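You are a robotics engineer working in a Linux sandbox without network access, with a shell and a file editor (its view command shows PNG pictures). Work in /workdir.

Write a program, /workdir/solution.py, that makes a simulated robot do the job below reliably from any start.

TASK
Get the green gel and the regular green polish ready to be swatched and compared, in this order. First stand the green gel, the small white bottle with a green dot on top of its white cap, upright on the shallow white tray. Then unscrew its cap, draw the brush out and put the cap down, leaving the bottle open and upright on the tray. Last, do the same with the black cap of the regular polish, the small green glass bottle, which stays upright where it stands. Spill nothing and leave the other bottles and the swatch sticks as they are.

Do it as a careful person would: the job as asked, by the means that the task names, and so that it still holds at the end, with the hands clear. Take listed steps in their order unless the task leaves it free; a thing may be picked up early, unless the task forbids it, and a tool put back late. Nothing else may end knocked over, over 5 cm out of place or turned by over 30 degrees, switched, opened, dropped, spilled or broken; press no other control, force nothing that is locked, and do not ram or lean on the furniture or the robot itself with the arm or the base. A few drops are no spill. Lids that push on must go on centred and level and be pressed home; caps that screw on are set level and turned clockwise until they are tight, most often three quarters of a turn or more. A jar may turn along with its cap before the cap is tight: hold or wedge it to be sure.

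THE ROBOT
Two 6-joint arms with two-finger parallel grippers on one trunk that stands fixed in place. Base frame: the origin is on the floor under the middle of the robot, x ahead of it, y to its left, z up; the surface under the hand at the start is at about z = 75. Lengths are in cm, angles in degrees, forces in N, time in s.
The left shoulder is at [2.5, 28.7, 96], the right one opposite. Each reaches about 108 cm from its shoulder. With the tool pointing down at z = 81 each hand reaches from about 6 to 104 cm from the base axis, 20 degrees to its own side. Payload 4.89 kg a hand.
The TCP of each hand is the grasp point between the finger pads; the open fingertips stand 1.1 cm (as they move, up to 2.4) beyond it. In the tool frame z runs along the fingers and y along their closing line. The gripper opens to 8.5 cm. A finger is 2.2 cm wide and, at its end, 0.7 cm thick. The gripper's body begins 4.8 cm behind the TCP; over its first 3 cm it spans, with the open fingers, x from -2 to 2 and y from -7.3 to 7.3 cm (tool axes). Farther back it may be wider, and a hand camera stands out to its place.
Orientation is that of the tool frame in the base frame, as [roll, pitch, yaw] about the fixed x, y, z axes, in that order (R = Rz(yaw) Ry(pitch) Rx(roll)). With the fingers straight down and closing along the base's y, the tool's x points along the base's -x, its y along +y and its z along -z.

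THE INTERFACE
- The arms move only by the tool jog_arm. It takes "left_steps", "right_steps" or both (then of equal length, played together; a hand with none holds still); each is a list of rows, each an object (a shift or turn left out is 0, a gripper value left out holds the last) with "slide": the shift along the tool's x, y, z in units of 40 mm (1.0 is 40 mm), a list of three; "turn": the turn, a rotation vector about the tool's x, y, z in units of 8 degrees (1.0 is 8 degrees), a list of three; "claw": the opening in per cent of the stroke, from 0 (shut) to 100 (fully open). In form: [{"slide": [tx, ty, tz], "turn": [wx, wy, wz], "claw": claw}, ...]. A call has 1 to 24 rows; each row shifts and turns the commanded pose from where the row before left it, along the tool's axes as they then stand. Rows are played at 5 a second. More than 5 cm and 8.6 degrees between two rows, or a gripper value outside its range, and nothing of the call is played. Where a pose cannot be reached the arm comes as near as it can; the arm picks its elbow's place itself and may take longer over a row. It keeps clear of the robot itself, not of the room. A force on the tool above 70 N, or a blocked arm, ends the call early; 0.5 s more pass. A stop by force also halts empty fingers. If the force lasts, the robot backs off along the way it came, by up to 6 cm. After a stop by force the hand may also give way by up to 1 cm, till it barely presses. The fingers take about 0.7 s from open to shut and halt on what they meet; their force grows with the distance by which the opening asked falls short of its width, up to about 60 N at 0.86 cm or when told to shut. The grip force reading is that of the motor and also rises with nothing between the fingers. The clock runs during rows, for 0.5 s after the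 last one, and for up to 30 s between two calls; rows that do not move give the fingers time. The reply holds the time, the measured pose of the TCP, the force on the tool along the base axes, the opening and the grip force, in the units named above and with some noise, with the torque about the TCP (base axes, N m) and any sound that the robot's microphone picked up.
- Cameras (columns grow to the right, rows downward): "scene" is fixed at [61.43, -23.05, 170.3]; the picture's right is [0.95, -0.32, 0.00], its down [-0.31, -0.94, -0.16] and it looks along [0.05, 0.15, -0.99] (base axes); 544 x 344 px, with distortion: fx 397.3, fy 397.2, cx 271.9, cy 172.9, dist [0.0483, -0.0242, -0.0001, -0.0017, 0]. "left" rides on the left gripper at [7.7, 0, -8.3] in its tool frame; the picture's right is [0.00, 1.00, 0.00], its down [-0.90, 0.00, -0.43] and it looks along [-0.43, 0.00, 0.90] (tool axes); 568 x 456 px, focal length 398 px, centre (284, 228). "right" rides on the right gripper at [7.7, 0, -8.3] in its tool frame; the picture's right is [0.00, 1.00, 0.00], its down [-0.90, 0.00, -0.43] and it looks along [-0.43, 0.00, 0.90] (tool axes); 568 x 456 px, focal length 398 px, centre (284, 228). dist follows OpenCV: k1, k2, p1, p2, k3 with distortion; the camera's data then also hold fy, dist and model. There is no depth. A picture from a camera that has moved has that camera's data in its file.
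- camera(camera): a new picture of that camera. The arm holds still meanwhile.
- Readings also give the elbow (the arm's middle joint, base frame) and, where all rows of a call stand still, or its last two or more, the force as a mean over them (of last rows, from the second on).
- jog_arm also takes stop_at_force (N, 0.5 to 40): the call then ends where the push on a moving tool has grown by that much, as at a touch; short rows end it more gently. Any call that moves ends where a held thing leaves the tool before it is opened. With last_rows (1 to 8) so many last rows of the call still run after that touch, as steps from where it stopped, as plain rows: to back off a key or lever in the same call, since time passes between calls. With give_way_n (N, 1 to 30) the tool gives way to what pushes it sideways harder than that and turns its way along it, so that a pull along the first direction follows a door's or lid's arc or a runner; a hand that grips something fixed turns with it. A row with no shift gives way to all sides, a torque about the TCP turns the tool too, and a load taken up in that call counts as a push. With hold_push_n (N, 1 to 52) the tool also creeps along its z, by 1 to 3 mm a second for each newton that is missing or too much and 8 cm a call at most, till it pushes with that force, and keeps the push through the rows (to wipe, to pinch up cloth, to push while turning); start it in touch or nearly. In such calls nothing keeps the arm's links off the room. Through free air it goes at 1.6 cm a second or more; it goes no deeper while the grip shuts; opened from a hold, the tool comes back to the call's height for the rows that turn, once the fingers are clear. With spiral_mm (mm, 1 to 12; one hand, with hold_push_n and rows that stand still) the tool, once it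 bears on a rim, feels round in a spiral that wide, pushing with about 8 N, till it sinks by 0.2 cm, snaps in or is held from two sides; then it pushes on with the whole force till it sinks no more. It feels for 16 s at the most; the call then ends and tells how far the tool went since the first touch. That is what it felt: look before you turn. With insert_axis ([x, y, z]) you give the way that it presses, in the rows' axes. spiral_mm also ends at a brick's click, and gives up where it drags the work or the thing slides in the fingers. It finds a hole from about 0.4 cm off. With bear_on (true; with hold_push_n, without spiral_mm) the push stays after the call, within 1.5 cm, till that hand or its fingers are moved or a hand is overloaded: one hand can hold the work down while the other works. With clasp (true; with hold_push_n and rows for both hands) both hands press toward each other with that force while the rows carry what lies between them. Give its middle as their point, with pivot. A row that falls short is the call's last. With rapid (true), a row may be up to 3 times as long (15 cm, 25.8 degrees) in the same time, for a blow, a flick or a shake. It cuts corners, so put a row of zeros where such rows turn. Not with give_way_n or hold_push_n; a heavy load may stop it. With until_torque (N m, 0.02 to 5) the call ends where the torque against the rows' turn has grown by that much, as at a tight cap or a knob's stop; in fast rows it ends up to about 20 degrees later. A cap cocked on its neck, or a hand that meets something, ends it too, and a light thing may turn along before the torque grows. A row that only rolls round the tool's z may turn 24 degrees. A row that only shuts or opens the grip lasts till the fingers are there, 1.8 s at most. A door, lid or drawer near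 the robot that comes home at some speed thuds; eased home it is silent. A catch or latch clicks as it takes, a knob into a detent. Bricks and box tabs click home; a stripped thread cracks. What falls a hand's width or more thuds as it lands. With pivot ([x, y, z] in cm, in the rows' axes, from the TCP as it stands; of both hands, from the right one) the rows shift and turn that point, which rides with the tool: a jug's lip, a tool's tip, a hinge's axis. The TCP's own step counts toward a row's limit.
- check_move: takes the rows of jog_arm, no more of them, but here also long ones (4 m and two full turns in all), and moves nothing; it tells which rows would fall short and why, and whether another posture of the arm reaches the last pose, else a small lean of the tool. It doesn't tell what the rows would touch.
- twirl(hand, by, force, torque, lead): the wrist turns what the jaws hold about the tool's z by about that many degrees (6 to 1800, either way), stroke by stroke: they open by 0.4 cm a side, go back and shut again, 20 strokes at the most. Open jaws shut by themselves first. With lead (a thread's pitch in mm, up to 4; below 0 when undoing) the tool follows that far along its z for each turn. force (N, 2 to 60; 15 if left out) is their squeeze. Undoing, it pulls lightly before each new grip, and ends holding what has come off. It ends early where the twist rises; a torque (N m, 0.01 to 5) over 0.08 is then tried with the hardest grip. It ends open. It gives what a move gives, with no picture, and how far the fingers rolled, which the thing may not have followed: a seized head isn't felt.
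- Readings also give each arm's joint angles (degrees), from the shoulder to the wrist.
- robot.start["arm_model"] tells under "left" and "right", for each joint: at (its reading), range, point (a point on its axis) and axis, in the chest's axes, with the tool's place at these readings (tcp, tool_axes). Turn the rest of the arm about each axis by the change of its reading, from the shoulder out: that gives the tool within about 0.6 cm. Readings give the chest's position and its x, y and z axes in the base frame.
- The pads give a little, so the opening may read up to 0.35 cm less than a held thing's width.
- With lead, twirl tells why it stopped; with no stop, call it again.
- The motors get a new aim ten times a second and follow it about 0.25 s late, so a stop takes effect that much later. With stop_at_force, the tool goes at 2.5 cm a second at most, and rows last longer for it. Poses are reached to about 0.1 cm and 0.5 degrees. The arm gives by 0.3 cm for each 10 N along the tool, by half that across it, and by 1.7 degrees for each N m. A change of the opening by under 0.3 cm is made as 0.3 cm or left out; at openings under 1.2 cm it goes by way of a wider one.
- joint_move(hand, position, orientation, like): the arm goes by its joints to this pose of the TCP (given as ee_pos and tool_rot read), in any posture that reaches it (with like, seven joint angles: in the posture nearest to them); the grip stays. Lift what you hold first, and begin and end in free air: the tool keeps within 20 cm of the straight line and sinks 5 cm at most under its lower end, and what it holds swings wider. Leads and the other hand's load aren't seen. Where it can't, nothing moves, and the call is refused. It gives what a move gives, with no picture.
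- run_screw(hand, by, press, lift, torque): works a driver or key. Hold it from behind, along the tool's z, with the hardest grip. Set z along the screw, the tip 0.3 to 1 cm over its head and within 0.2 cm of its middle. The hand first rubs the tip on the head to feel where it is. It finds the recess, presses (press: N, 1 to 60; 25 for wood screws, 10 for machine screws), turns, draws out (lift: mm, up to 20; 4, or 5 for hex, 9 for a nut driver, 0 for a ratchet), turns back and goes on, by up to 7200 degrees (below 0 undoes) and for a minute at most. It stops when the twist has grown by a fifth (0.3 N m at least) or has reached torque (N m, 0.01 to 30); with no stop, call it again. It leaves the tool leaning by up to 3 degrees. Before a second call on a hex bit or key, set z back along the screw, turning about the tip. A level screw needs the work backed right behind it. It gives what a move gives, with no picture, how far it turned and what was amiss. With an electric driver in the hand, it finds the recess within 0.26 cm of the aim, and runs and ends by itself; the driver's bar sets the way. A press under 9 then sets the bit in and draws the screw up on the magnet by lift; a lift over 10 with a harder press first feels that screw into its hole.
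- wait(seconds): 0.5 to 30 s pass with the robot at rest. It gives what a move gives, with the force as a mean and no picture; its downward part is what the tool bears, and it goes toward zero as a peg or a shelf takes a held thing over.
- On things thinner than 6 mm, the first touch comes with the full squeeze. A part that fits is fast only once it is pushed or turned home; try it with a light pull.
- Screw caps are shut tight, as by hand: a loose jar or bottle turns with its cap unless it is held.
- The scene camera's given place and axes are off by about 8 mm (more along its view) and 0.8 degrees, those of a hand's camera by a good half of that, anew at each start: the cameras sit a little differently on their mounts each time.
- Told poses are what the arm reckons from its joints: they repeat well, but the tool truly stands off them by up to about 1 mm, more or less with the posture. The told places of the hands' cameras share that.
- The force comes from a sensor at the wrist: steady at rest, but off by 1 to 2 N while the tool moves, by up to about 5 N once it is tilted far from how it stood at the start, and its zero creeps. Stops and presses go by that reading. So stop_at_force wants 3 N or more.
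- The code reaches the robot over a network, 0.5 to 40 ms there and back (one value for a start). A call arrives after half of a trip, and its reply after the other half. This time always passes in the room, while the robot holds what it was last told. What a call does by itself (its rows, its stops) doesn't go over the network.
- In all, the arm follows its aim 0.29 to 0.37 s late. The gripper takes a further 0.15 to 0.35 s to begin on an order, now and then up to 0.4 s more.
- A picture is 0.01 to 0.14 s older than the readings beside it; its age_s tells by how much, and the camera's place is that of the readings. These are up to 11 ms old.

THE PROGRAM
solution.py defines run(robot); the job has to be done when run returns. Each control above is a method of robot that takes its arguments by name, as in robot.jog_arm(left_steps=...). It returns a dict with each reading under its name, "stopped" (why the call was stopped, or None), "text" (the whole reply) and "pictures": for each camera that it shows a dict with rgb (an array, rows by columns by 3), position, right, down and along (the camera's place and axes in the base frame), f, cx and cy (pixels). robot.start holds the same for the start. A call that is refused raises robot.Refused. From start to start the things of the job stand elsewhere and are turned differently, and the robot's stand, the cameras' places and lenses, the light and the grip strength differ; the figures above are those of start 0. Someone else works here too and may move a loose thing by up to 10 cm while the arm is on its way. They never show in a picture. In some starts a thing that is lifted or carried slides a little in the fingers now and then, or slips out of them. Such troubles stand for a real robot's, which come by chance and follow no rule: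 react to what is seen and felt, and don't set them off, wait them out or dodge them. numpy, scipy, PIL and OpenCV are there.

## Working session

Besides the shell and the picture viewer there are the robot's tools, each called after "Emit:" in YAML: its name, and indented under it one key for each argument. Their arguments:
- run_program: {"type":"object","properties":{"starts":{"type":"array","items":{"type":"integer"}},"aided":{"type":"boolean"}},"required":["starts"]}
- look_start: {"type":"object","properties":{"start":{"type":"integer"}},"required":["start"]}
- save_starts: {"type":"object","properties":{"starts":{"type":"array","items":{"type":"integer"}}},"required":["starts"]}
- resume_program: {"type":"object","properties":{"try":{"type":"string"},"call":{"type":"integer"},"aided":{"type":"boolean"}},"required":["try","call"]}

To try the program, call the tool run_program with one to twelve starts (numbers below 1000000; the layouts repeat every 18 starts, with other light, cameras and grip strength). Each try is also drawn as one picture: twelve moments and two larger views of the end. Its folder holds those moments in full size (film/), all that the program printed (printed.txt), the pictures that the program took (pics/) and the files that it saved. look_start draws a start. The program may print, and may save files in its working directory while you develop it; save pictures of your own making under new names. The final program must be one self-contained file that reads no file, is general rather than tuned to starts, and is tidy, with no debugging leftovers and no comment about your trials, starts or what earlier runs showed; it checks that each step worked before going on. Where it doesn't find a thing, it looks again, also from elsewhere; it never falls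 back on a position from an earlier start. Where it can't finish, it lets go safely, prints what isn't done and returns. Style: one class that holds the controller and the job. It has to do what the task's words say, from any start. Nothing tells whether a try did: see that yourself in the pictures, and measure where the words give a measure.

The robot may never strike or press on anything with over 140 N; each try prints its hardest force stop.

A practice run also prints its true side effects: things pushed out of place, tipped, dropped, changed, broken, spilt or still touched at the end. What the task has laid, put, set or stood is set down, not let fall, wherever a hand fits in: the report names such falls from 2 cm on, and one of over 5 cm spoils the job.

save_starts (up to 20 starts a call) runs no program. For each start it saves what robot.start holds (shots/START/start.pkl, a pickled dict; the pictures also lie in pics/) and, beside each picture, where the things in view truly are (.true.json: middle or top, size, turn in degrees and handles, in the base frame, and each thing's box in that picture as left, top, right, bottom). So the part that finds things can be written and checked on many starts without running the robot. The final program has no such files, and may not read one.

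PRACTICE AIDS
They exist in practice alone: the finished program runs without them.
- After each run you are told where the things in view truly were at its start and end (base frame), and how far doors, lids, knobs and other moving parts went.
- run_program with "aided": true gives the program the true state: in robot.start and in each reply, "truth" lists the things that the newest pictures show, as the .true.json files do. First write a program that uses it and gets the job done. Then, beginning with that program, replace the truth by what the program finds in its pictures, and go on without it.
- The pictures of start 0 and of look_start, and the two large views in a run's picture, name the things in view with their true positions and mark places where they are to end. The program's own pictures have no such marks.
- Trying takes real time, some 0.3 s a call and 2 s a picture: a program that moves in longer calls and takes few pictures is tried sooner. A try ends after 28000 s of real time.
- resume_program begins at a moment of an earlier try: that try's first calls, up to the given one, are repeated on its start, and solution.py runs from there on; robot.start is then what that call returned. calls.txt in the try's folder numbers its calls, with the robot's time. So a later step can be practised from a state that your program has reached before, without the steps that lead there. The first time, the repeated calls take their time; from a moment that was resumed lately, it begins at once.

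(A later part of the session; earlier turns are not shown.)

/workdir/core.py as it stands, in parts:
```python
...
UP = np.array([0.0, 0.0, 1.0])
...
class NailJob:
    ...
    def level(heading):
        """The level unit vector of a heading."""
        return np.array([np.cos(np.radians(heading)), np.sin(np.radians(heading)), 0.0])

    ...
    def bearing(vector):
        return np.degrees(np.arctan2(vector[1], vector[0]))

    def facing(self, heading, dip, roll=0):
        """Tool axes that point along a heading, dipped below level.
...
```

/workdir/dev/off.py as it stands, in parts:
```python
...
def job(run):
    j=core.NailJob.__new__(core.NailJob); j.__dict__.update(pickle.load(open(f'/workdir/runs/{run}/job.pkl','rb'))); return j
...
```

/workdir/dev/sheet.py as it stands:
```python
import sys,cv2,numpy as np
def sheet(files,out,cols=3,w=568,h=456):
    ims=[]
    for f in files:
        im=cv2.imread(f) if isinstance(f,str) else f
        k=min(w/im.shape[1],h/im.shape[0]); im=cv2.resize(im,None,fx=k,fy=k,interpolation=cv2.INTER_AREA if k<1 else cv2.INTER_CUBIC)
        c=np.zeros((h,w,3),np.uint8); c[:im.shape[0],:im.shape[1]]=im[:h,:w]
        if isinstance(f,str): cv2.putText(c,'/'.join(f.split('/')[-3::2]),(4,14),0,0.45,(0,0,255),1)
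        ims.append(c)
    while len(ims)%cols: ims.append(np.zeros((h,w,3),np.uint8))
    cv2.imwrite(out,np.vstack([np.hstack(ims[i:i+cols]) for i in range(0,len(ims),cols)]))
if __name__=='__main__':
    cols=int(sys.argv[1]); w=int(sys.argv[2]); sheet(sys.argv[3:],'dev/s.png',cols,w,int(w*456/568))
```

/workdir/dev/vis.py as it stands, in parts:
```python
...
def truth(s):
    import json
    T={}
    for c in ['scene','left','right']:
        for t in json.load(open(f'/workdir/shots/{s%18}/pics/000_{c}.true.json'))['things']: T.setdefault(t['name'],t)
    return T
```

```bash
cd /workdir && sed -n 420,800p core.py
```

```text
    def skin(self, view, foot):
        """The pattern on a bottle's near side, unrolled and scaled for correlation."""
        heights = np.arange(0.2, NECK_TOP, 0.06)
        radii = np.interp(heights, (BODY_TOP, CAP_BOTTOM), (BODY_RADIUS, CAP_RADIUS))
        toward = self.bearing(view["origin"] - foot)
        around = np.array([self.level(toward + angle) for angle in range(-52, 53, 4)])
        points = foot + heights[:, None, None] * UP + radii[:, None, None] * around
        tone = np.log(self.sample(view, points)[0] + 20)
        detail = ndimage.gaussian_filter(tone, (1.5, 1.5, 0)) - ndimage.gaussian_filter(tone, (6, 1.5, 0))
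        detail = np.tanh(detail / 0.1).ravel()
        return detail / (np.linalg.norm(detail) + 1e-9)

    def stands_open(self, view, name):
        """Whether a picture shows the gel's black neck on its body, or the polish with no black cap."""
        toward = self.bearing(view["origin"] - self.foot[name])

        def patch(low, high, left, right):
            points = (self.foot[name] + 0.6 * self.level(toward) + np.linspace(low, high, 9)[:, None, None] * UP
                      + np.linspace(left, right, 9)[:, None] * self.level(toward + 90))
            return self.sample(view, points)[0]

        body, neck, beside = patch(1.5, 3.0, -0.5, 0.5), patch(4.5, 5.7, -0.7, 0.7), patch(4.5, 5.7, -3, 3)
        if name == "gel":
            return np.percentile(neck, 25) < 0.5 * np.median(body)
        return np.median(self.greenness(body)) > 0.15 and np.median(neck) > 0.55 * np.percentile(beside, 60)

    def caps_in(self, view, around):
        """Caps that lie near a point, told by their green brushes: middle and heading of the tip."""
        fine = 0.1
        span = np.arange(-25, 25, fine)
        plane = self.lattice(span + around[0], span + around[1], self.floor_under(around) + CAP_RADIUS)
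        colours, seen = self.sample(view, plane)
        labels = ndimage.label(seen & (self.greenness(colours) > 0.2), np.ones((3, 3)))[0]
        caps = []
        for label in np.flatnonzero(np.bincount(labels.ravel())[1:] * fine ** 2 > 0.4) + 1:
            points = plane[labels == label]
            along, across = np.linalg.svd((points - points.mean(0))[:, :2], full_matrices=False)[2]
            along, across = np.r_[along, 0], np.r_[across, 0]
            lengths, widths = (points - points.mean(0)) @ along, (points - points.mean(0)) @ across
            if not 2.4 < np.ptp(lengths) < 4.2 or widths.std() > 0.22:
                continue
            ends = []
            for sign, tip in ((1, lengths.max()), (-1, lengths.min())):
                middle = points.mean(0) + (tip - sign * CAP_LENGTH / 2) * along
                body = middle - sign * np.linspace(0.6, 3.0, 9)[:, None, None] * along
                tone = np.log(self.sample(view, body + np.linspace(-1.5, 1.5, 13)[:, None] * across)[0] + 20)
                ends.append((np.median(tone.std(1)), middle, self.bearing(sign * along)))
            contrast, middle, heading = max(ends, key=lambda end: end[0])
            if contrast > 0.04:
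                caps.append((middle, heading))
        return caps

    def tray_in(self, view, middle, reach, turns, cell):
        """The best match of the tray's bright, plain rectangle: score (1 at most), middle, turn."""
        span = np.arange(-reach - 12, reach + 12 + cell / 2, cell)
        plane = self.lattice(span, span, 0.0)
        halves = np.round(TRAY_SIZE / 2 / cell).astype(int)
        step, corner = round(0.5 / cell), round(2 / cell)
        best = (-np.inf, None, None)
        for turn in turns:
            points = plane @ [self.level(turn), self.level(turn + 90), UP] + [*middle[:2], TABLE + TRAY_RIM]
            colours, seen = self.sample(view, points)
            white = ndimage.gaussian_filter(np.log(colours.min(-1) + 10), 0.2 / cell)
            known = ndimage.binary_erosion(seen & (colours.max(-1) > 45), iterations=round(0.8 / cell))
            rough = np.clip(ndimage.gaussian_gradient_magnitude(white, 0.2 / cell) / cell / 0.15, 0, 1)
            score = -0.5 * ndimage.uniform_filter(rough * known, 2 * (halves - corner))
            for axis in (0, 1):
                rise = np.clip((np.roll(white, -step, axis) - np.roll(white, step, axis)) / 0.25, -1, 1)
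                rise = ndimage.uniform_filter1d(rise * known, 2 * halves[1 - axis] - corner, 1 - axis)
                score += (np.roll(rise, halves[axis], axis) - np.roll(rise, -halves[axis], axis)) / 4
            score[np.abs(plane).max(-1) > reach] = -np.inf
            peak = np.unravel_index(np.argmax(score), score.shape)
            if score[peak] > best[0]:
                best = (score[peak], points[peak][:2], turn)
        return best

    def bare_in(self, view):
        """The cells of the map in which a picture shows plain table."""
        fine = [np.arange(grid[0], grid[-1] + CELL, CELL / 2) for grid in (GRID_X, GRID_Y)]
        points = self.lattice(*fine, TABLE)
        colours, seen = self.sample(view, points)
        tone = np.log(ndimage.gaussian_filter(colours, (0.8, 0.8, 0)) + 8)
        light = tone[..., 1]
        tint = ndimage.gaussian_filter(tone[..., [0, 2]] - light[..., None], (2, 2, 0))
        edge = ndimage.gaussian_gradient_magnitude(light, 0.7) / (CELL / 2)
        smooth = seen & (edge < 0.1) & (colours[..., 1] > 45)
        smooth = ndimage.binary_opening(smooth, np.ones((13, 13)))
        front = smooth & (np.abs(points[..., 0] - 63) < 9)
        if front.sum() < 1500:
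            return np.zeros_like(seen[::2, ::2])
        shade = light - np.median(light[front])
        plain = smooth & (shade > -0.6) & (shade < 0.3)
        plain &= np.abs(tint - np.median(tint[front], axis=0)).max(-1) < 0.07
        labels, count = ndimage.label(ndimage.binary_opening(plain, np.ones((9, 9))))
        areas = np.bincount(labels[front], minlength=count + 1) * (CELL / 2) ** 2
        areas[0] = 0
        return (areas[labels] > 60)[::2, ::2]

    def flat_in(self, views, around):
        """The cells of the map in which two pictures, taken side by side, show nothing to run into."""
        fine, corner = 0.1, np.array([around[0] - 30, around[1] - 32])
        plane = self.lattice(corner[0] + np.arange(400) * fine, corner[1] + np.arange(640) * fine, TABLE)
        (first, seen), (second, seen_too) = (self.sample(view, plane) for view in views)
        matcher = cv2.StereoSGBM_create(-8, 48, 7, P1=1200, P2=7000, uniquenessRatio=8, speckleWindowSize=150,
                                        speckleRange=1, mode=cv2.STEREO_SGBM_MODE_HH)
        parallax = matcher.compute(first.astype(np.uint8), second.astype(np.uint8)) / 16 * fine
        known = seen & seen_too & (parallax > -8 * fine)
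        if not known.any():
            return np.zeros_like(self.bare)
        baseline = views[1]["origin"][1] - views[0]["origin"][1]
        height = (views[0]["origin"][2] - TABLE) * parallax / (baseline + parallax)
        tint = np.log(first[..., [0, 2]] + 20) - np.log(first[..., 1:2] + 20)
        plain = np.abs(tint - np.median(tint[known], axis=0)).max(-1) < 0.25
        flat = known & plain & (np.abs(height - np.median(height[known])) < 0.7)
        flat = ndimage.binary_closing(flat, np.ones((5, 5)))
        cells = (self.lattice(GRID_X, GRID_Y, TABLE)[..., :2] - corner) / fine
        return ndimage.map_coordinates(flat.astype(np.uint8), cells.transpose(2, 0, 1), order=0) > 0

    def fit_sightings(self, sightings):
        """Fit the hand cameras' mounts and the dots' places to all sightings of dots at rest."""
        def residuals(values):
            mounts = dict(zip(HANDS, values[:12].reshape(2, 6)))
            errors = [values[:12] / 0.3]
            for (guess, marks), dot in zip(sightings, values[12:].reshape(-1, 3)):
                errors.append([(dot[2] - guess[2]) / 0.1])
                for view, pixel in marks:
                    view = self.mounted(view, mounts[view["camera"]])
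                    scale = np.linalg.norm(dot - view["origin"]) / view["focal"]
                    errors.append((self.project(view, dot) - pixel) * scale / 0.05)
            return np.concatenate(errors)

        start = np.concatenate([self.mount[hand] for hand in HANDS] + [guess for guess, _ in sightings])
        fit = least_squares(residuals, start)
        return fit.x[:12].reshape(2, 6), fit.x[-3:], np.abs(fit.fun).max()

    # ------------------------------------------------------------ finding things

    def view_from(self, hand, place, dip):
        """A picture from above a place; None if the hand does not get there."""
        return self.look(hand) if self.travel(hand, place, self.facing(0, dip)) else None

    def survey(self):
        """Look over the front of the table for the tray, the polish and bare places."""
        views = []
        self.park("right")
        for hand in HANDS:
            self.grip(hand, STROKE)
            views += [self.view_from(hand, [59, aside * SIDE[hand], TABLE + 33], 98) for aside in (14, 48)]
            self.park(hand)
        views = [view for view in views if view is not None]
        self.find_tray([self.look("scene")] + views)
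        for view in views:
            for dot in self.dots_in(view, "polish", TABLE + CAP_TOP):
                self.foot["polish"] = dot - CAP_TOP * UP
        self.bare = np.any([self.bare_in(view) for view in views], axis=0)
        if self.bare.sum() * CELL ** 2 < 500:
            raise RuntimeError("no bare table is to be seen")
        self.draw_map()

    def draw_map(self):
        """Keep the distances to the end of the bare table, of all open ground, and to unknown things."""
        cells = self.lattice(GRID_X, GRID_Y, TABLE)
        beside_tray = self.outside_tray(cells)
        bare = (self.bare | ndimage.binary_closing(self.bare, np.ones((4, 4)))) & (beside_tray > 0)
        edge = ndimage.minimum_filter1d(np.where(bare.any(0), GRID_X[bare.argmax(0)], np.inf), round(60 / CELL))
        off_table = cells[..., 0] < np.minimum(edge, 60) + 1
        ground = bare | (beside_tray < 3)
        for spot in [*self.foot.values(), *self.caps.values()]:
            near = self.beside(cells, spot) < 6
            if ground[near].mean() > 0.3:
                ground |= near
        clutter = ndimage.binary_opening(~(ground | ndimage.binary_dilation(off_table, iterations=4)), np.ones((4, 4)))
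        self.bare_room, self.ground_room, self.clutter_room = (
            ndimage.distance_transform_edt(mask) * CELL for mask in (bare, ground & ~off_table, ~clutter))

    def find_tray(self, views):
        """Find the tray in any of the pictures, then measure it in those of the hands."""
        for view in views:
            score, middle, turn = self.tray_in(view, (65, -5), 45, range(0, 180, 5), 0.5)
            if score > 0.55:
                self.tray = (middle, turn)
                self.follow_tray([view for view in views if view["camera"] in HANDS], 4, turn + np.arange(-6, 7, 2))
                return
        raise RuntimeError("the tray is not to be seen")

    def follow_tray(self, views, reach, turns):
        """Bring the tray's place up to date from pictures that show it well enough."""
        score, middle, turn = max((self.tray_in(view, self.tray[0], reach, turns, 0.25) for view in views),
                                  key=lambda match: match[0])
        if score > 0.5:
            self.tray = (middle, turn)

    def floor_under(self, spot):
        return TABLE + (TRAY_FLOOR if self.outside_tray(spot) < 0 else 0.05)

    def locate(self, name):
        """Survey the table, then look for a closed bottle from place after place, the likeliest first."""
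        self.survey()
        spots = [(88, -10), (66, 10), (62, -15), (95, -20), (92, 8), (75, -30), (70, 30), (100, -8), (55, 0)]
        if name in self.foot:
            last = self.foot.pop(name)
            spots = [last[:2], last[:2] + [-7, 7]] + spots
        for x, y in spots:
            hand = "left" if y > 5 else "right"
            self.park(OTHER[hand])
            view = self.view_from(hand, [min(x - 4, 76), y, TABLE + 24], 95 if x < 80 else 80)
            for dot in self.dots_in(view, name, TABLE + CAP_TOP) if view else []:
                self.foot[name] = np.r_[dot[:2], self.floor_under(dot)]
                self.draw_map()
                return
        raise RuntimeError(f"the {name} is not to be seen standing anywhere")

    def pinpoint(self, hand, name, back, axes, rolls):
        """Measure a bottle's place by circling the camera round it; False if it is not still there."""
        guess = self.foot[name] + CAP_TOP * UP
        stations = [(back, roll) for roll in rolls] + [(back + 4, roll * 0.6) for roll in rolls]
        marks = []
        for distance, roll in stations:
            rolled = axes @ Rotation.from_euler("z", roll, degrees=True).as_matrix()
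            if len(marks) < len(rolls) and self.travel(hand, guess - distance * axes[:, 2], rolled):
                view = self.look(hand)
                dot = self.dot_near(view, name, guess, 2.5)
                if dot is not None:
                    marks.append((view, self.project(view, dot)))
        if len(marks) < 2:
            return False
        mounts, dot, misfit = self.fit_sightings(self.sightings + [(guess, marks)])
        if misfit > 5:
            return False
        self.sightings.append((guess, marks))
        self.mount.update(zip(HANDS, mounts))
        self.foot[name] = np.r_[dot[:2], self.floor_under(dot)]
        return True

    def still_there(self, hand, name):
        """Whether the hand's camera shows a closed bottle where it was measured."""
        view, top = self.look(hand), self.foot[name] + CAP_TOP * UP
        dot = self.dot_near(view, name, top, 15)
        if dot is None:
            return self.glares(view, top)
        sight = dot - view["origin"]
        return np.linalg.norm(np.cross(dot - top, sight)) < 0.75 * np.linalg.norm(sight)

    # ---------------------------------------------------------- moving the gel

    @staticmethod
    def pick_place(foot, axes):
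        return foot + PICK_HEIGHT * UP - PICK_REACH * axes[:, 2]

    def plan_pick(self):
        """The hand and the steepest tool axes that reach the gel's cap and the tray."""
        foot, goal = self.foot["gel"], np.r_[self.tray[0], TABLE]
        for dip, hand in itertools.product((75, 65, 55, 48), ("right", "left")):
            axes = self.facing(self.bearing(foot - self.arms[hand]["base"]) + 8 * SIDE[hand], dip)
            spots = (foot, foot + 9 * UP, foot - 9 * axes[:, 2], goal)
            if all(self.links(hand, self.pick_place(spot, axes), axes, slack=2.5) for spot in spots):
                return hand, axes
        raise RuntimeError("the gel is out of reach")

    def plan_carry(self, flat, goal):
        """The way of the gel's foot to a goal: low, and over the tops of things only where it must."""
        cells, foot = self.lattice(GRID_X, GRID_Y, TABLE), self.foot["gel"]
        ground = self.ground_room > 0
        room = ndimage.distance_transform_edt(ground | flat | (self.beside(cells, foot) < 2.6)) * CELL
        cost = np.where(ground, 1.0, 4.0)
        if "polish" in self.foot:
            to_polish = self.beside(cells, self.foot["polish"])
            room = np.minimum(room, to_polish - BODY_RADIUS)
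            cost += np.maximum(8 - to_polish, 0) ** 2
        way = self.way(cost + 10 * np.maximum(3.5 - room, 0) ** 2, foot, goal)
        tight = np.flatnonzero((self.read_map(room, way) < BODY_RADIUS + 0.3) & (self.beside(way, foot) > 1.5))
        low = way + (TABLE + CARRY_HEIGHT) * UP
        if not tight.size:
            return list(low[:-1:3]) + [low[-1]]
        past = min(tight[-1] + 3, len(way) - 1)
        high = way + (TABLE + CAP_TOP + 1.5) * UP
        return [high[0], high[past]] + list(low[past:-1:3]) + [low[-1]]

    def pick_gel(self, hand, axes):
        """Take the gel by its cap; False if it is not there any more."""
        if not self.pinpoint(hand, "gel", 8, axes, (-55, 55, 0)):
            return False
        place = self.pick_place(self.foot["gel"], axes)
        self.grip(hand, 3.6)
        if (self.travel(hand, place - 8 * axes[:, 2], axes) and self.move(hand, place - 4.5 * axes[:, 2], axes)
                and self.still_there(hand, "gel") and self.move(hand, place, axes, 1.0, stop_at_force=5)):
            self.grip(hand, 0)
            if self.holds_cap(hand):
                return True
            self.grip(hand, 3.6)
        self.move(hand, place - 9 * axes[:, 2], axes)
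        return False

    def carry_gel(self, hand, flat):
        """Carry the held gel toward the tray's middle in short legs, for as long as it hangs right.

        Returns the hand's place as seen from the bottle's foot.
        """
        way = self.plan_carry(flat, np.r_[self.tray[0], TABLE])
        place, axes = self.pose(hand)
        grasp = place - self.foot["gel"]
        skin, slid = self.skin(self.look(hand), self.foot["gel"]), 0.0
        drops = np.arange(-0.3, 3.2, 0.1)
        for spot in way:
            if not self.move(hand, spot + grasp, axes, 1.5):
                break
            view, foot = self.look(hand), self.pose(hand)[0] - grasp
            drop = drops[np.argmax([self.skin(view, foot - drop * UP) @ skin for drop in drops])]
            skin, grasp, slid = self.skin(view, foot - drop * UP), grasp + drop * UP, slid + drop
            over_ground = spot[2] < TABLE + CAP_TOP and abs(self.outside_tray(spot) + 0.4) > BODY_RADIUS + 1
            if slid > 0.5 and over_ground:
                break
            if drop > 0.2:
                self.move(hand, spot + grasp, axes)
        return grasp

    def set_down(self, hand, grasp):
        """Lower the held gel till it stands on level ground, and let go of it."""
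        place, axes = self.pose(hand)
        for step in (0, 0), (3.5, 0), (-3.5, 0), (0, 3.5):
            foot = place - grasp + [*step, 0]
            self.move(hand, foot + grasp, axes)
            foot[2] = self.floor_under(foot)
            self.move(hand, foot + grasp - 0.6 * UP, axes, 0.15, stop_at_force=3)
            if (self.pose(hand)[0] - grasp)[2] < foot[2] + 0.6:
                break
            self.shift(hand, CARRY_HEIGHT * UP)
        else:
            raise RuntimeError("the gel finds no level ground")
        self.grip(hand, 3.6)

    def move_gel(self):
        """One go at taking the gel to the tray."""
        hand, axes = self.plan_pick()
        self.park(OTHER[hand])
        x, y, _ = self.foot["gel"]
        pair = [self.view_from(hand, [min(x - 16, 82), y + side, TABLE + 22], 90) for side in (-4, 4)]
        flat = self.flat_in(pair, (x, y)) if all(pair) else np.zeros_like(self.bare)
        if not self.pick_gel(hand, axes):
            return
        self.load[hand] = HELD_NEAR
        grasp = self.carry_gel(hand, flat)
        held = self.holds_cap(hand)
        if held:
            self.set_down(hand, grasp)
        self.load[hand] = NOTHING
        foot = self.pose(hand)[0] - grasp
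        self.foot["gel"] = np.r_[foot[:2], self.floor_under(foot)]
        self.shift(hand, -9 * axes[:, 2] if held else 9 * UP, 1.5)

    def stand_gel(self):
        for _ in range(10):
            self.locate("gel")
            if self.outside_tray(self.foot["gel"]) < -5:
                return
            self.move_gel()
        raise RuntimeError("the gel does not get onto the tray")

    # -------------------------------------------------------- opening a bottle

    def hold_poses(self, foot, heading):
        """The holding hand's poses: above and behind the bottle, behind it, and at it."""
        axes = self.facing(heading, HOLD_DIP, 180)
        place = foot + HOLD_HEIGHT * UP - HOLD_REACH * axes[:, 2]
        back = -self.level(heading)
        return [(place + offset, axes) for offset in (7 * back + 9 * UP, 5 * back + 2 * UP, 0 * UP)]

    def twist_poses(self, foot, heading, roll):
        """The twisting hand's poses along its stroke at the cap, and drawn up."""
        return [(foot + (TWIST_HEIGHT + lift) * UP, self.facing(heading, 90, roll + swing))
                for lift, swing in ((0, TWIST_SWING), (0, 0), (0, -TWIST_SWING), (7, 0))]

    def plan_opening(self, name):
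        """The holding hand, its heading and the other hand's roll that leave the most room."""
        foot, plans = self.foot[name], []
        for holder, heading, roll in itertools.product(HANDS, range(-180, 180, 10), (0, 180)):
            awkward = abs((heading + 85 * SIDE[holder] + 180) % 360 - 180)
            hold, twist = self.hold_poses(foot, heading), self.twist_poses(foot, heading, roll)
            if awkward > 60 or not self.links(holder, *hold[0]):
                continue
            room = min(self.room(holder, hold[1:], skip=name, partner=twist[1]),
```

```bash
cd /workdir && sed -n 800,1120p core.py; cat dev/hooks.py; cat dev/mk.sh; cat dev/t11.py; cat dev/off.py
```

```text
            room = min(self.room(holder, hold[1:], skip=name, partner=twist[1]),
                       self.room(OTHER[holder], twist, skip=name, partner=hold[-1]) + 1.5)
            if room > -1.5:
                plans.append((min(room, 3) - awkward / 60 - roll / 600, holder, heading, roll))
        if not plans:
            raise RuntimeError(f"the two hands cannot both reach the {name}")
        return max(plans)[1:]

    def take_hold(self, name, holder, heading):
        """Hold a bottle's body from the side; False if it is not there any more."""
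        self.park(OTHER[holder])
        self.grip(holder, 6.5)
        outward = self.bearing(self.foot[name] - self.arms[holder]["base"])
        dip = next((dip for dip in (90, 75, 60) if self.links(
            holder, self.foot[name] + 20 * UP, self.facing(outward, dip), slack=2)), 50)
        if not self.pinpoint(holder, name, 8, self.facing(outward, dip), np.array([60, 0, -60]) * SIDE[holder]):
            return False
        above, behind, at = self.hold_poses(self.foot[name], heading)
        if not (self.travel(holder, *above) and self.still_there(holder, name)):
            return False
        if (self.move(holder, *behind) and self.still_there(holder, name)
                and self.move(holder, *at, 1.0, stop_at_force=6)):
            self.grip(holder, 0)
            if abs(self.gap(holder) - 2 * BODY_RADIUS) < 0.4:
                return True
            self.grip(holder, 6.5)
        self.move(holder, *behind)
        self.move(holder, *above)
        return False

    def release(self, name, holder, heading):
        """Let go of the opened bottle, back away and see that it stands."""
        above, behind, _ = self.hold_poses(self.foot[name], heading)
        self.grip(holder, 3.8)
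        self.grip(holder, 6.5)
        stands = False
        for pose in (behind, above):
            self.move(holder, *pose, 1.0)
            stands = stands or self.stands_open(self.look(holder), name)
        self.park(holder)
        if not stands:
            raise RuntimeError(f"the {name} is not seen to stand open")

    def pull_force(self, hand, by):
        """How much harder the cap holds the hand back after a small lift."""
        before = self.force(hand)[2]
        self.jog(hand, [{"slide": [0, 0, -by / 4]}, {}, {}, {}])
        return before - self.force(hand)[2]

    def unscrew(self, hand):
        """Turn the cap stroke by stroke until a light pull lifts it; False if the fingers lose it."""
        def swing(angle, count, rise=0.0):
            return [{"turn": [0, 0, angle / count / 8], "slide": [0, 0, -rise / count / 4]}] * count

        self.jog(hand, swing(TWIST_SWING, 3))
        for _ in range(16):
            self.grip(hand, 0)
            if abs(self.gap(hand) - 2 * CAP_RADIUS) > 0.45:
                return False
            if not self.jog(hand, swing(-2 * TWIST_SWING, 8, PITCH * TWIST_SWING / 180) + [{}, {}, {}]):
                return False
            lifted = 0.0
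            while self.pull_force(hand, 0.3) < 2:
                lifted += 0.3
                if lifted > 0.5:
                    return self.jog(hand, swing(TWIST_SWING, 6) + [{}, {}])
            self.jog(hand, [{"slide": [0, 0, (lifted + 0.3) / 4]}, {"claw": 100 * 3.0 / STROKE}])
            self.jog(hand, swing(2 * TWIST_SWING, 5))
        raise RuntimeError("the cap does not come off")

    def draw_cap(self, name, hand, axes):
        """Unscrew the held bottle's cap and draw its brush out; False if the cap falls beside it."""
        self.grip(hand, 3.6)
        self.pinpoint(hand, name, 7, axes, (-TWIST_SWING, TWIST_SWING, 0))
        place = self.foot[name] + TWIST_HEIGHT * UP
        if not self.travel(hand, place + 7 * UP, axes):
            raise RuntimeError(f"the {hand} hand finds no way to the {name}'s cap")
        for _ in range(4):
            self.move(hand, place + 3.5 * UP, axes)
            if (self.move(hand, place, axes, 1.0, stop_at_force=5) and self.unscrew(hand)
                    and self.move(hand, place + 7 * UP, axes, 0.5, stop_at_force=8) and self.holds_cap(hand)):
                return True
            self.grip(hand, 3.6)
            self.move(hand, np.r_[self.pose(hand)[0][:2], place[2] + 7])
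            if not any(self.move(hand, place + 7 * UP, axes @ Rotation.from_euler("z", roll, True).as_matrix())
                       and self.dot_near(self.look(hand), name, place, 1.5) is not None for roll in (0, 40)):
                return False
        raise RuntimeError(f"the {name}'s cap does not come out")

    # ------------------------------------------------------- putting a cap down

    def free_spots(self, near, margin):
        """Places for a cap on bare table, the best first: close by, roomy and out of the hands' way."""
        spots = self.lattice(GRID_X[::4], GRID_Y[::4], TABLE).reshape(-1, 3)
        free = self.read_map(self.bare_room, spots)
        cost = self.beside(spots, near) + 5 * np.maximum(9 - free, 0)
        for name, foot in self.foot.items():
            free = np.minimum(free, self.beside(spots, foot) - 3)
            cost += 5 * np.maximum((10 if name in self.opened else 16) - self.beside(spots, foot), 0)
        for spot in self.caps.values():
            free = np.minimum(free, self.beside(spots, spot) - 3)
        return [spots[index] for index in np.argsort(cost) if free[index] > margin]

    def cap_way(self, start, goal):
        """A way for a cap that keeps away from the bottles, the other cap and the table's edge."""
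        cells, room = self.lattice(GRID_X, GRID_Y, TABLE), self.ground_room
        for spot in [*self.foot.values(), *self.caps.values()]:
            if self.beside(start, spot) > 2:
                room = np.minimum(room, self.beside(cells, spot) - BODY_RADIUS)
        return self.way(1 + np.maximum(7 - room, 0) ** 2, start, goal)

    def plan_laying(self, hand, name):
        """A spot for the held cap, poses that carry it there low and tilt it, and the pose that lays it."""
        place, axes = self.pose(hand)
        start = self.encode(place + BRUSH_REACH * axes[:, 2], axes)
        for margin, wanted in ((5.5, 1.5), (4, 0.7)):
            wanted = min(wanted, self.room(hand, [(place, axes)], slack=0) - 0.3)
            for spot, veer in itertools.product(self.free_spots(place, margin), (0, 15, -15, 30, -30, 50, 70)):
                axes_down = self.facing(-SIDE[hand] * (90 + veer), LAY_DIP, 180)
                tip = spot + CAP_LENGTH / 2 * self.level(-SIDE[hand] * (90 + veer))
                down = (np.r_[(tip - BRUSH_REACH * axes_down[:, 2])[:2], TABLE + LAY_HEIGHT], axes_down)
                if self.room(hand, [down]) < margin / 3:
                    continue
                way = self.cap_way(place, tip)[::2]
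                way[:, 2] = np.interp(self.beside(way, self.foot[name]), (4, 9), (start[2], TABLE + BRUSH_HEIGHT))
                end = self.encode(tip + BRUSH_HEIGHT * UP, axes_down)
                end[5] = start[5] + (end[5] - start[5] + 180) % 360 - 180
                tips = self.path([np.r_[point, start[3:]] for point in way] + [end], 2.5, 7)
                poses = [(point - BRUSH_REACH * turned[:, 2], turned) for point, turned in tips]
                if self.room(hand, poses, wanted) >= wanted:
                    return spot, poses, down
        raise RuntimeError(f"there is no free place for the {name}'s cap")

    def lay_cap(self, hand, name):
        """Lay the drawn cap on the table; False if it slips from the fingers on the way."""
        spot, poses, (place, axes) = self.plan_laying(hand, name)
        arrived = self.follow(hand, poses)
        if not self.holds_cap(hand):
            return False
        if not arrived:
            raise RuntimeError(f"the {hand} hand does not get to the place for the cap")
        self.move(hand, place, axes, 0.3, stop_at_force=4)
        self.grip(hand, 2.4)
        self.grip(hand, 4.0)
        self.shift(hand, 7 * UP - 2 * axes[:, 2], 1.5)
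        cap = self.cap_near(self.look(hand), spot, 8)
        if cap:
            self.caps[name] = cap[0]
        return cap is not None

    def cap_near(self, view, spot, within):
        """The nearest cap that lies on open ground and is not yet known: middle and heading, or None."""
        known = [(other, 2.5) for other in self.foot.values()] + [(other, 3) for other in self.caps.values()]
        caps = [(middle, heading) for middle, heading in (self.caps_in(view, spot) if view else [])
                if self.beside(middle, spot) < within and self.read_map(self.clutter_room, middle)[0] > 0
                and all(self.beside(middle + 2 * self.level(heading), other) > gap for other, gap in known)]
        return min(caps, key=lambda cap: self.beside(cap[0], spot), default=None)

    def find_cap(self, near):
        """Look for a fallen cap from ever farther places; its middle and heading, or None."""
        for ahead, aside in ((0, 0), (0, -15), (0, 15), (10, 0), (-8, 0), (0, -35), (0, 35)):
            spot = near + [ahead, aside, 0]
            hand = "left" if spot[1] > 0 else "right"
            self.park(OTHER[hand])
            self.grip(hand, STROKE)
            cap = self.cap_near(self.view_from(hand, [spot[0] + 2, spot[1], TABLE + 24], 100), spot, 25)
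            if cap:
                return cap
        return None

    def fetch_cap(self, name, middle, heading):
        """Take a fallen cap up again, where a hand fits in, and set it down on a free spot."""
        floor = self.floor_under(middle)
        lift, self.caps[name] = 2.2 * UP, middle
        place = np.r_[(middle - BRUSH_LENGTH / 2 * self.level(heading))[:2], floor + FINGER_REACH + 0.3]
        for hand, roll in itertools.product(HANDS if middle[1] > 0 else HANDS[::-1], (0, 180)):
            axes = self.facing(heading, 90, roll)
            del self.caps[name]
            room = self.room(hand, [(place + 8 * UP, axes), (place, axes)], skip="tray")
            spots = self.free_spots(middle, 4)
            self.caps[name] = middle
            if room < 1 or not spots:
                continue
            self.park(OTHER[hand])
            if not self.travel(hand, place + 8 * UP, axes):
                continue
            del self.caps[name]
            cap = self.cap_near(self.look(hand), middle, 2)
            self.caps[name] = middle
            if cap:
                place[:2] += (cap[0] - middle)[:2]
            self.grip(hand, 3.6)
            if self.move(hand, place + 4 * UP, axes) and self.move(hand, place, axes, 0.5, stop_at_force=4):
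                self.grip(hand, 0)
                if self.holds_cap(hand):
                    way = self.cap_way(middle, spots[0]) + (place - middle) * [1, 1, 0] + (place + lift)[2] * UP
                    self.shift(hand, lift)
                    self.follow(hand, [(point, axes) for point in way])
                    if self.holds_cap(hand):
                        self.shift(hand, -lift - (floor - TABLE + 0.1) * UP, 0.2, stop_at_force=3)
                self.grip(hand, 3.6)
            self.shift(hand, 8 * UP, 1.5)
            spot = self.pose(hand)[0] + BRUSH_LENGTH / 2 * self.level(heading)
            del self.caps[name]
            cap = self.cap_near(self.look(hand), spot, 12)
            self.caps[name] = cap[0] if cap else spot
            self.park(hand)
            return

    # ------------------------------------------------------------------ the job

    def open_bottle(self, name):
        """Hold a bottle, take its cap off, put the cap down and let the bottle go."""
        for attempt in range(5):
            if name == "polish":
                self.locate(name)
            elif attempt:
                self.stand_gel()
            holder, heading, roll = self.plan_opening(name)
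            if self.take_hold(name, holder, heading):
                break
        else:
            raise RuntimeError(f"the hand gets no hold of the {name}")
        hand = OTHER[holder]
        drawn = self.draw_cap(name, hand, self.facing(heading, 90, roll))
        self.opened.add(name)
        self.load[hand] = HELD_CAP
        laid = drawn and self.lay_cap(hand, name)
        self.load[hand] = NOTHING
        place, axes = self.pose(hand)
        self.park(hand)
        self.release(name, holder, heading)
        if not laid:
            cap = self.find_cap(place + BRUSH_REACH * axes[:, 2])
            if cap:
                self.fetch_cap(name, *cap)
            else:
                self.doubts.append(f"the {name}'s cap is off, but not seen lying on the table")

    def let_go(self):
        """Lower whatever the hands carry till it touches, open them and draw them back."""
        for hand in sorted(HANDS, key=lambda hand: -self.pose(hand)[0][2]):
            if len(self.load[hand]):
                self.shift(hand, (TABLE + LAY_HEIGHT - self.pose(hand)[0][2]) * UP, 0.3, stop_at_force=3)
                self.load[hand] = NOTHING
            if self.pose(hand)[0][2] < TABLE + 20:
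                self.grip(hand, max(self.gap(hand), min(self.gap(hand) + 2, 5.5)))
                self.shift(hand, -8 * self.pose(hand)[1][:, 2])
                self.shift(hand, 12 * UP, 2.0)

    def run(self):
        steps = [("stand the green gel on the tray", self.stand_gel),
                 ("open the green gel", lambda: self.open_bottle("gel")),
                 ("open the green polish", lambda: self.open_bottle("polish"))]
        try:
            while steps:
                steps[0][1]()
                steps.pop(0)
        except (RuntimeError, self.robot.Refused) as error:
            print(f"Stopped, since {error}. Not done: {'; '.join(name for name, _ in steps)}.")
            self.let_go()
        else:
            print("Both bottles stand open, the gel on the tray.")
        for doubt in self.doubts:
            print(f"Not sure: {doubt}.")


def run(robot):
    NailJob(robot).run()


# ---- dev hooks
import functools, pickle, time, traceback
_Base = NailJob
LOG = open("log.txt", "w")
def _fmt(v):
    if isinstance(v, np.ndarray): return str(np.round(v, 2).tolist()) if v.size < 7 else "arr"
    if isinstance(v, dict): return "{..}"
    if isinstance(v, (tuple, list)): return "(" + ",".join(_fmt(x) for x in v[:4]) + ")"
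    if isinstance(v, (float, np.floating)): return f"{v:.2f}"
    return str(v)
def _log(*a):
    print(*a, file=LOG, flush=True)
class _Spy:
    def __init__(s, r): s.r = r; s.start = r.start; s.Refused = r.Refused; s.n = 0; s.truth = {}
    def __getattr__(s, name):
        def call(**k):
            out = getattr(s.r, name)(**k); s.n += 1
            extra = [l for l in out["text"].split("\n") if not l.startswith(("left_", "right_", "chest", "time", "taken", "left joints", "right joints", "every row"))]
            if extra or out["stopped"]: _log(f"   #{s.n} !! {name} t={out.get('time')}", out["stopped"], extra)
            if name == "camera": _log(f"   #{s.n} pic {k['camera']}")
            for t in out.get("truth", []):
                key = t["name"]
                if key == "brush cap" and (t["centre"][0] > 76 or t.get("tilt", 0) < 5): continue
                if key in ("green gel bottle", "white swatch tray", "green polish bottle", "brush cap"):
                    val = (t["centre"], t.get("yaw"), t.get("tilt"))
                    if key == "brush cap": key += str(round(t["centre"][1] / 8))
                    old = s.truth.get(key)
                    if old is None or np.linalg.norm(np.subtract(old[0], val[0])) > 0.15 or abs(old[2] - val[2]) > 2:
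                        s.truth[key] = val; _log(f"   #{s.n} TRUE {t['name']} {val}")
            return out
        return call
def _wrap(name):
    f = getattr(_Base, name)
    @functools.wraps(f)
    def g(self, *a, **k):
        t = time.time(); r = f(self, *a, **k)
        _log(f"#{self.robot.n} t={self.state['time']} {name}{_fmt(a)} -> {_fmt(r)} [{time.time()-t:.0f}s]", {n: _fmt(v) for n, v in self.foot.items()} if name in ("pinpoint", "search", "survey", "still_there") else "",
             _fmt(self.tray) if "tray" in name else "", (self.gap(a[0]), _fmt(self.force(a[0]))) if name in ("grip", "pull_force") else "")
        return r
    setattr(_Base, name, g)
for _n in "survey check_tray search pinpoint fit_sightings still_there plan_pick pick_gel carry_gel plan_opening take_hold grip pull_force plan_laying lay_cap open_bottle".split() + EXTRA:
    if hasattr(_Base, _n): _wrap(_n)
def run(robot):
    job = _Base(_Spy(robot))
    try: job.run()
    finally:
        _log("mounts", _fmt(job.mount["left"]), _fmt(job.mount["right"]))
        pickle.dump({k: v for k, v in job.__dict__.items() if k not in ("robot", "sightings", "state")}, open("job.pkl", "wb"))
#!/bin/bash
cd /workdir; cp core.py solution.py
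if [ "$1" = hooks ]; then echo "EXTRA = '${2}'.split()" >> solution.py; cat dev/hooks.py >> solution.py; fi
python3 -m py_compile solution.py
from off import *
from core import *
import vis
from scipy.spatial.transform import Rotation
def put(j,hand,place,axes):
    j.state[f'{hand}_ee_pos']=place; j.state[f'{hand}_tool_rot']=Rotation.from_matrix(axes).as_euler('xyz',degrees=True)
for s in (0,5,12,15,17):
    T=vis.truth(s); j=job('011_start18'); j.state={}; j.caps={}; j.opened=set(); j.load={h:NOTHING for h in HANDS}
    rr=[r for r in RUNS if int(r.split('start')[1])%18==s]
    tr=T['white swatch tray']; pol=np.r_[T['green polish bottle']['centre'][:2],75.05] if 'green polish bottle' in T else true0(rr[0])['green polish bottle'][0]*[1,1,0]+[0,0,75.05]
    j.tray=(np.array(tr['centre'][:2]),tr['yaw']); j.foot={'polish':pol,'gel':np.r_[j.tray[0],75.3]}
    c=j.lattice(GRID_X,GRID_Y,75.); j.bare=(c[...,0]>pol[0]-17)&(c[...,0]<pol[0]+9)&(np.abs(c[...,1])<80)&(j.beside(c,pol+[1,0,0])>2.5); j.draw_map()
    for h in HANDS: put(j,h,np.array([52,64*SIDE[h],108.]),j.facing(0,100))
    name='gel'; foot=j.foot[name]
    print(s,'left vertical reach',[ (lift,j.links('left',foot+(7.9+lift)*UP,j.facing(80,90)) is not None) for lift in (0,7)])
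    for holder,hs in (('right',(60,70,80,90,100)),('left',(-50,-60,-70,-80,-90,-100,-110))):
        print('  ',holder,[(h,round(j.room(holder,j.hold_poses(foot,h)[1:],skip=name,partner=j.twist_poses(foot,h,0)[1]),1),round(j.room(OTHER[holder],j.twist_poses(foot,h,0),skip=name,partner=j.hold_poses(foot,h)[-1]),1),round(j.room(holder,j.hold_poses(foot,h)[:1]),1)) for h in hs].__repr__().replace('np.float64',''))
    holder,heading,roll=j.plan_opening(name); outward=j.bearing(foot-j.arms[holder]['base'])
    dip=next((dip for dip in (90,75,60) if j.links(holder,foot+20*UP,j.facing(outward,dip),slack=2)),50)
    ax=j.facing(outward,dip); last=j.pose(holder); res=[]
    for r in np.array([60,0,-60])*SIDE[holder]:
        p=(foot+7.7*UP-8*ax[:,2],ax@Rotation.from_euler('z',r,degrees=True).as_matrix()); res.append(j.route(holder,last,p) is not None); last=p
    print('  ',holder,heading,'dip',dip,res,j.route(holder,last,j.hold_poses(foot,heading)[0]) is not None, 'back',j.route(holder,j.hold_poses(foot,heading)[0],j.pose(holder)) is not None)
import sys,glob,pickle,json,re; sys.path.insert(0,'/workdir/dev'); sys.path.insert(0,'/workdir')
import numpy as np,cv2,core
from sheet import sheet
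def job(run):
    j=core.NailJob.__new__(core.NailJob); j.__dict__.update(pickle.load(open(f'/workdir/runs/{run}/job.pkl','rb'))); return j
def view(j,f):
    p=json.load(open(f[:-4]+'.json')); cam=f[:-4].split('_')[-1]
    v={"camera":cam,"rgb":cv2.imread(f)[...,::-1].astype(np.float32),"told_origin":np.array(p["position"],float),"told_axes":np.column_stack([p["right"],p["down"],p["along"]]),
       "focal":np.array([p["f"],p.get("fy",p["f"])]),"centre":np.array([p["cx"],p["cy"]])-0.5,"dist":np.array(p.get("dist",np.zeros(5)),float)}
    return j.mounted(v,j.mount[cam])
def pics(run): return sorted(glob.glob(f'/workdir/runs/{run}/pics/*.png'))[3:]
def true0(run):
    T={}
    for l in open(f'/workdir/runs/{run}/log.txt'):
        m=re.search(r'#1 TRUE (.*?) \((\[.*?\]), (.*?),',l)
        if m: T[m[1]]=(np.array(eval(m[2])),float(m[3]))
    return T
RUNS=sorted(r.split('/')[-1] for r in glob.glob('/workdir/runs/01[01]_*'))
```

```bash
cd /workdir && cd dev && time python3 t11.py; ls ../runs
```

```text
0 left vertical reach [(0, True), (7, True)]
   right [(60, (3.1), (4.3), (5.9)), (70, (3.1), (4.3), (5.9)), (80, (3.1), (4.3), (5.9)), (90, (3.1), -inf, (5.9)), (100, (3.1), -inf, (5.9))]
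   left [(-50, -inf, (4.3), -inf), (-60, (-1.4), (4.3), (5.9)), (-70, (-0.9), (4.3), (5.9)), (-80, (-0.1), (4.3), (5.9)), (-90, (1.3), (4.3), (5.9)), (-100, (2.0), (4.3), (5.9)), (-110, (1.8), (4.3), (5.2))]
   right 80 dip 90 [True, True, True] True back True
5 left vertical reach [(0, False), (7, False)]
   right [(60, (4.5), -inf, (5.9)), (70, (4.5), -inf, (5.9)), (80, (4.5), -inf, (5.9)), (90, (4.5), -inf, (5.8)), (100, (2.4), -inf, (4.2))]
   left [(-50, -inf, (4.3), -inf), (-60, -inf, (4.3), -inf), (-70, (-1.3), (4.3), (4.3)), (-80, (-2.3), (4.3), (2.8)), (-90, (-4.1), (4.3), (3.0)), (-100, (-2.5), (4.3), (4.2)), (-110, (-1.0), (4.3), (2.8))]
   left -110 dip 75 [True, True, True] True back True
12 left vertical reach [(0, False), (7, False)]
   right [(60, (4.5), -inf, (5.9)), (70, (4.5), -inf, (5.9)), (80, (4.5), -inf, (5.9)), (90, (4.5), -inf, (5.9)), (100, (4.5), -inf, (5.9))]
   left [(-50, -inf, (4.3), -inf), (-60, -inf, (4.3), -inf), (-70, (-1.3), (4.3), (5.9)), (-80, (-0.9), (4.3), (5.2)), (-90, (-3.7), (4.3), (4.4)), (-100, (-4.5), (4.3), (4.9)), (-110, (-2.3), (4.3), (4.7))]
   left -80 dip 60 [True, True, True] True back True
15 left vertical reach [(0, True), (7, True)]
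   right [(60, (3.1), (4.3), (5.9)), (70, (3.1), (4.3), (5.9)), (80, (3.1), (4.3), (5.9)), (90, (3.1), -inf, (5.9)), (100, (3.1), -inf, (5.9))]
   left [(-50, -inf, (4.3), -inf), (-60, -inf, (4.3), (5.9)), (-70, (-1.2), (4.3), (5.9)), (-80, (-0.7), (4.3), (5.9)), (-90, (-0.5), (4.3), (4.8)), (-100, (-1.7), (4.3), (5.7)), (-110, (-0.1), (4.3), (5.3))]
   right 80 dip 90 [True, True, True] True back True
17 left vertical reach [(0, False), (7, False)]
   right [(60, (4.5), -inf, (5.9)), (70, (4.5), -inf, (5.9)), (80, (4.5), -inf, (5.9)), (90, (3.2), -inf, (4.6)), (100, (1.0), -inf, (3.1))]
   left [(-50, -inf, (4.0), -inf), (-60, (-1.4), (4.3), (5.9)), (-70, (-1.0), (4.2), (5.9)), (-80, (-2.6), (4.0), (5.8)), (-90, (-4.4), (3.9), (4.6)), (-100, (-3.7), (4.2), (3.0)), (-110, (-1.0), (4.3), (1.9))]
   left -70 dip 60 [True, True, True] True back True
002_start0
003_start0
004_start0
005_start0
006_start0
007_start10
007_start11
007_start14
007_start16
009_start0
010_start1
010_start2
010_start3
010_start4
010_start5
010_start6
011_start10
011_start11
011_start13
011_start14
011_start16
011_start17
011_start18
011_start19
011_start20
011_start7
011_start8
011_start9
real	0m2.615s
user	0m2.449s
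sys	0m0.129s
```

```bash
cd /workdir/dev && cat > t12.py <<'E'
from off import *
from core import *
import vis
j=job('011_start18')
print(j.arms)
def span(hand,place,axes):
    arm, tool = j.arms[hand], axes[:, 2]
    base, upper, fore = arm["base"], arm["upper"], arm["fore"]
    hub = place - arm["hand"] * tool
    distance = np.linalg.norm((hub - base)[:2])
    swing = j.bearing(hub - base) - np.degrees(np.arcsin(arm["side"] / distance))
    ahead, across = j.level(swing), j.level(swing + 90)
    link = np.cross(tool, across); link/=np.linalg.norm(link)
    wrist = hub - arm["link"] * link - arm["side"] * across
    return round(upper+fore-np.linalg.norm(wrist-base),1)
for s in range(18):
    T=vis.truth(s); tr=T['white swatch tray']; c=np.r_[tr['centre'][:2],75.3]
    print(s,np.round(c[:2],1),tr['yaw'],[span('left',c+(7.9+l)*UP,j.facing(0,90)) for l in (0,7)], T.get('green polish bottle',{}).get('centre'))
E
python3 t12.py
```

```text
{'left': {'base': array([ 6., 42., 96.]), 'side': np.float64(-13.403540999999997), 'upper': np.float64(42.49751605118194), 'fore': np.float64(39.20250123656486), 'link': np.float64(9.997827210702285), 'hand': np.float64(24.202900999999997)}, 'right': {'base': array([  6., -42.,  96.]), 'side': np.float64(13.399103), 'upper': np.float64(42.50222677375968), 'fore': np.float64(39.19637704102292), 'link': np.float64(9.99250751453167), 'hand': np.float64(24.20206)}}
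0 [ 64.6 -22.6] 179.0 [np.float64(4.7), np.float64(3.3)] [71.0, 5.0, 77.6]
1 [67.5 -1.2] 46.0 [np.float64(16.7), np.float64(15.2)] [71.0, 15.0, 77.6]
2 [ 54.  -27.2] -55.0 [np.float64(7.7), np.float64(6.3)] [61.0, 5.0, 77.6]
3 [62.4 -6.3] 14.0 [np.float64(17.6), np.float64(16.0)] [71.0, 15.0, 77.6]
4 [ 62.5 -15.4] -172.0 [np.float64(11.3), np.float64(9.9)] [71.0, 15.0, 77.6]
5 [ 58.  -34.1] 23.0 [np.float64(-0.3), np.float64(-1.6)] [61.0, 10.0, 77.6]
6 [ 59.2 -26.2] -179.0 [np.float64(5.4), np.float64(4.0)] [66.0, 10.0, 77.6]
7 [ 56.7 -22.6] -137.0 [np.float64(9.8), np.float64(8.3)] [66.0, 10.0, 77.6]
8 [ 62.2 -11.4] 146.0 [np.float64(14.4), np.float64(12.8)] [66.0, 10.0, 77.6]
9 [ 54.7 -14.7] 0.0 [np.float64(17.2), np.float64(15.6)] [66.0, 15.0, 77.6]
10 [53.6  0.9] -10.0 [np.float64(29.0), np.float64(27.1)] [61.0, 15.0, 77.6]
11 [52.5 -5. ] 25.0 [np.float64(25.8), np.float64(23.9)] [61.0, 10.0, 77.6]
12 [ 60.4 -35.5] 52.0 [np.float64(-2.8), np.float64(-4.0)] [66.0, 5.0, 77.6]
13 [ 59.2 -27.1] 20.0 [np.float64(4.7), np.float64(3.3)] [66.0, 10.0, 77.6]
14 [ 64.5 -11.2] 144.0 [np.float64(12.8), np.float64(11.3)] [71.0, 5.0, 77.6]
15 [ 59.5 -29.7] -97.0 [np.float64(2.4), np.float64(1.1)] [66.0, 15.0, 77.6]
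16 [ 59.8 -17.6] -57.0 [np.float64(11.6), np.float64(10.1)] [66.0, 15.0, 77.6]
17 [ 69.4 -28.5] -79.0 [np.float64(-2.9), np.float64(-4.2)] [71.0, 10.0, 77.6]
```

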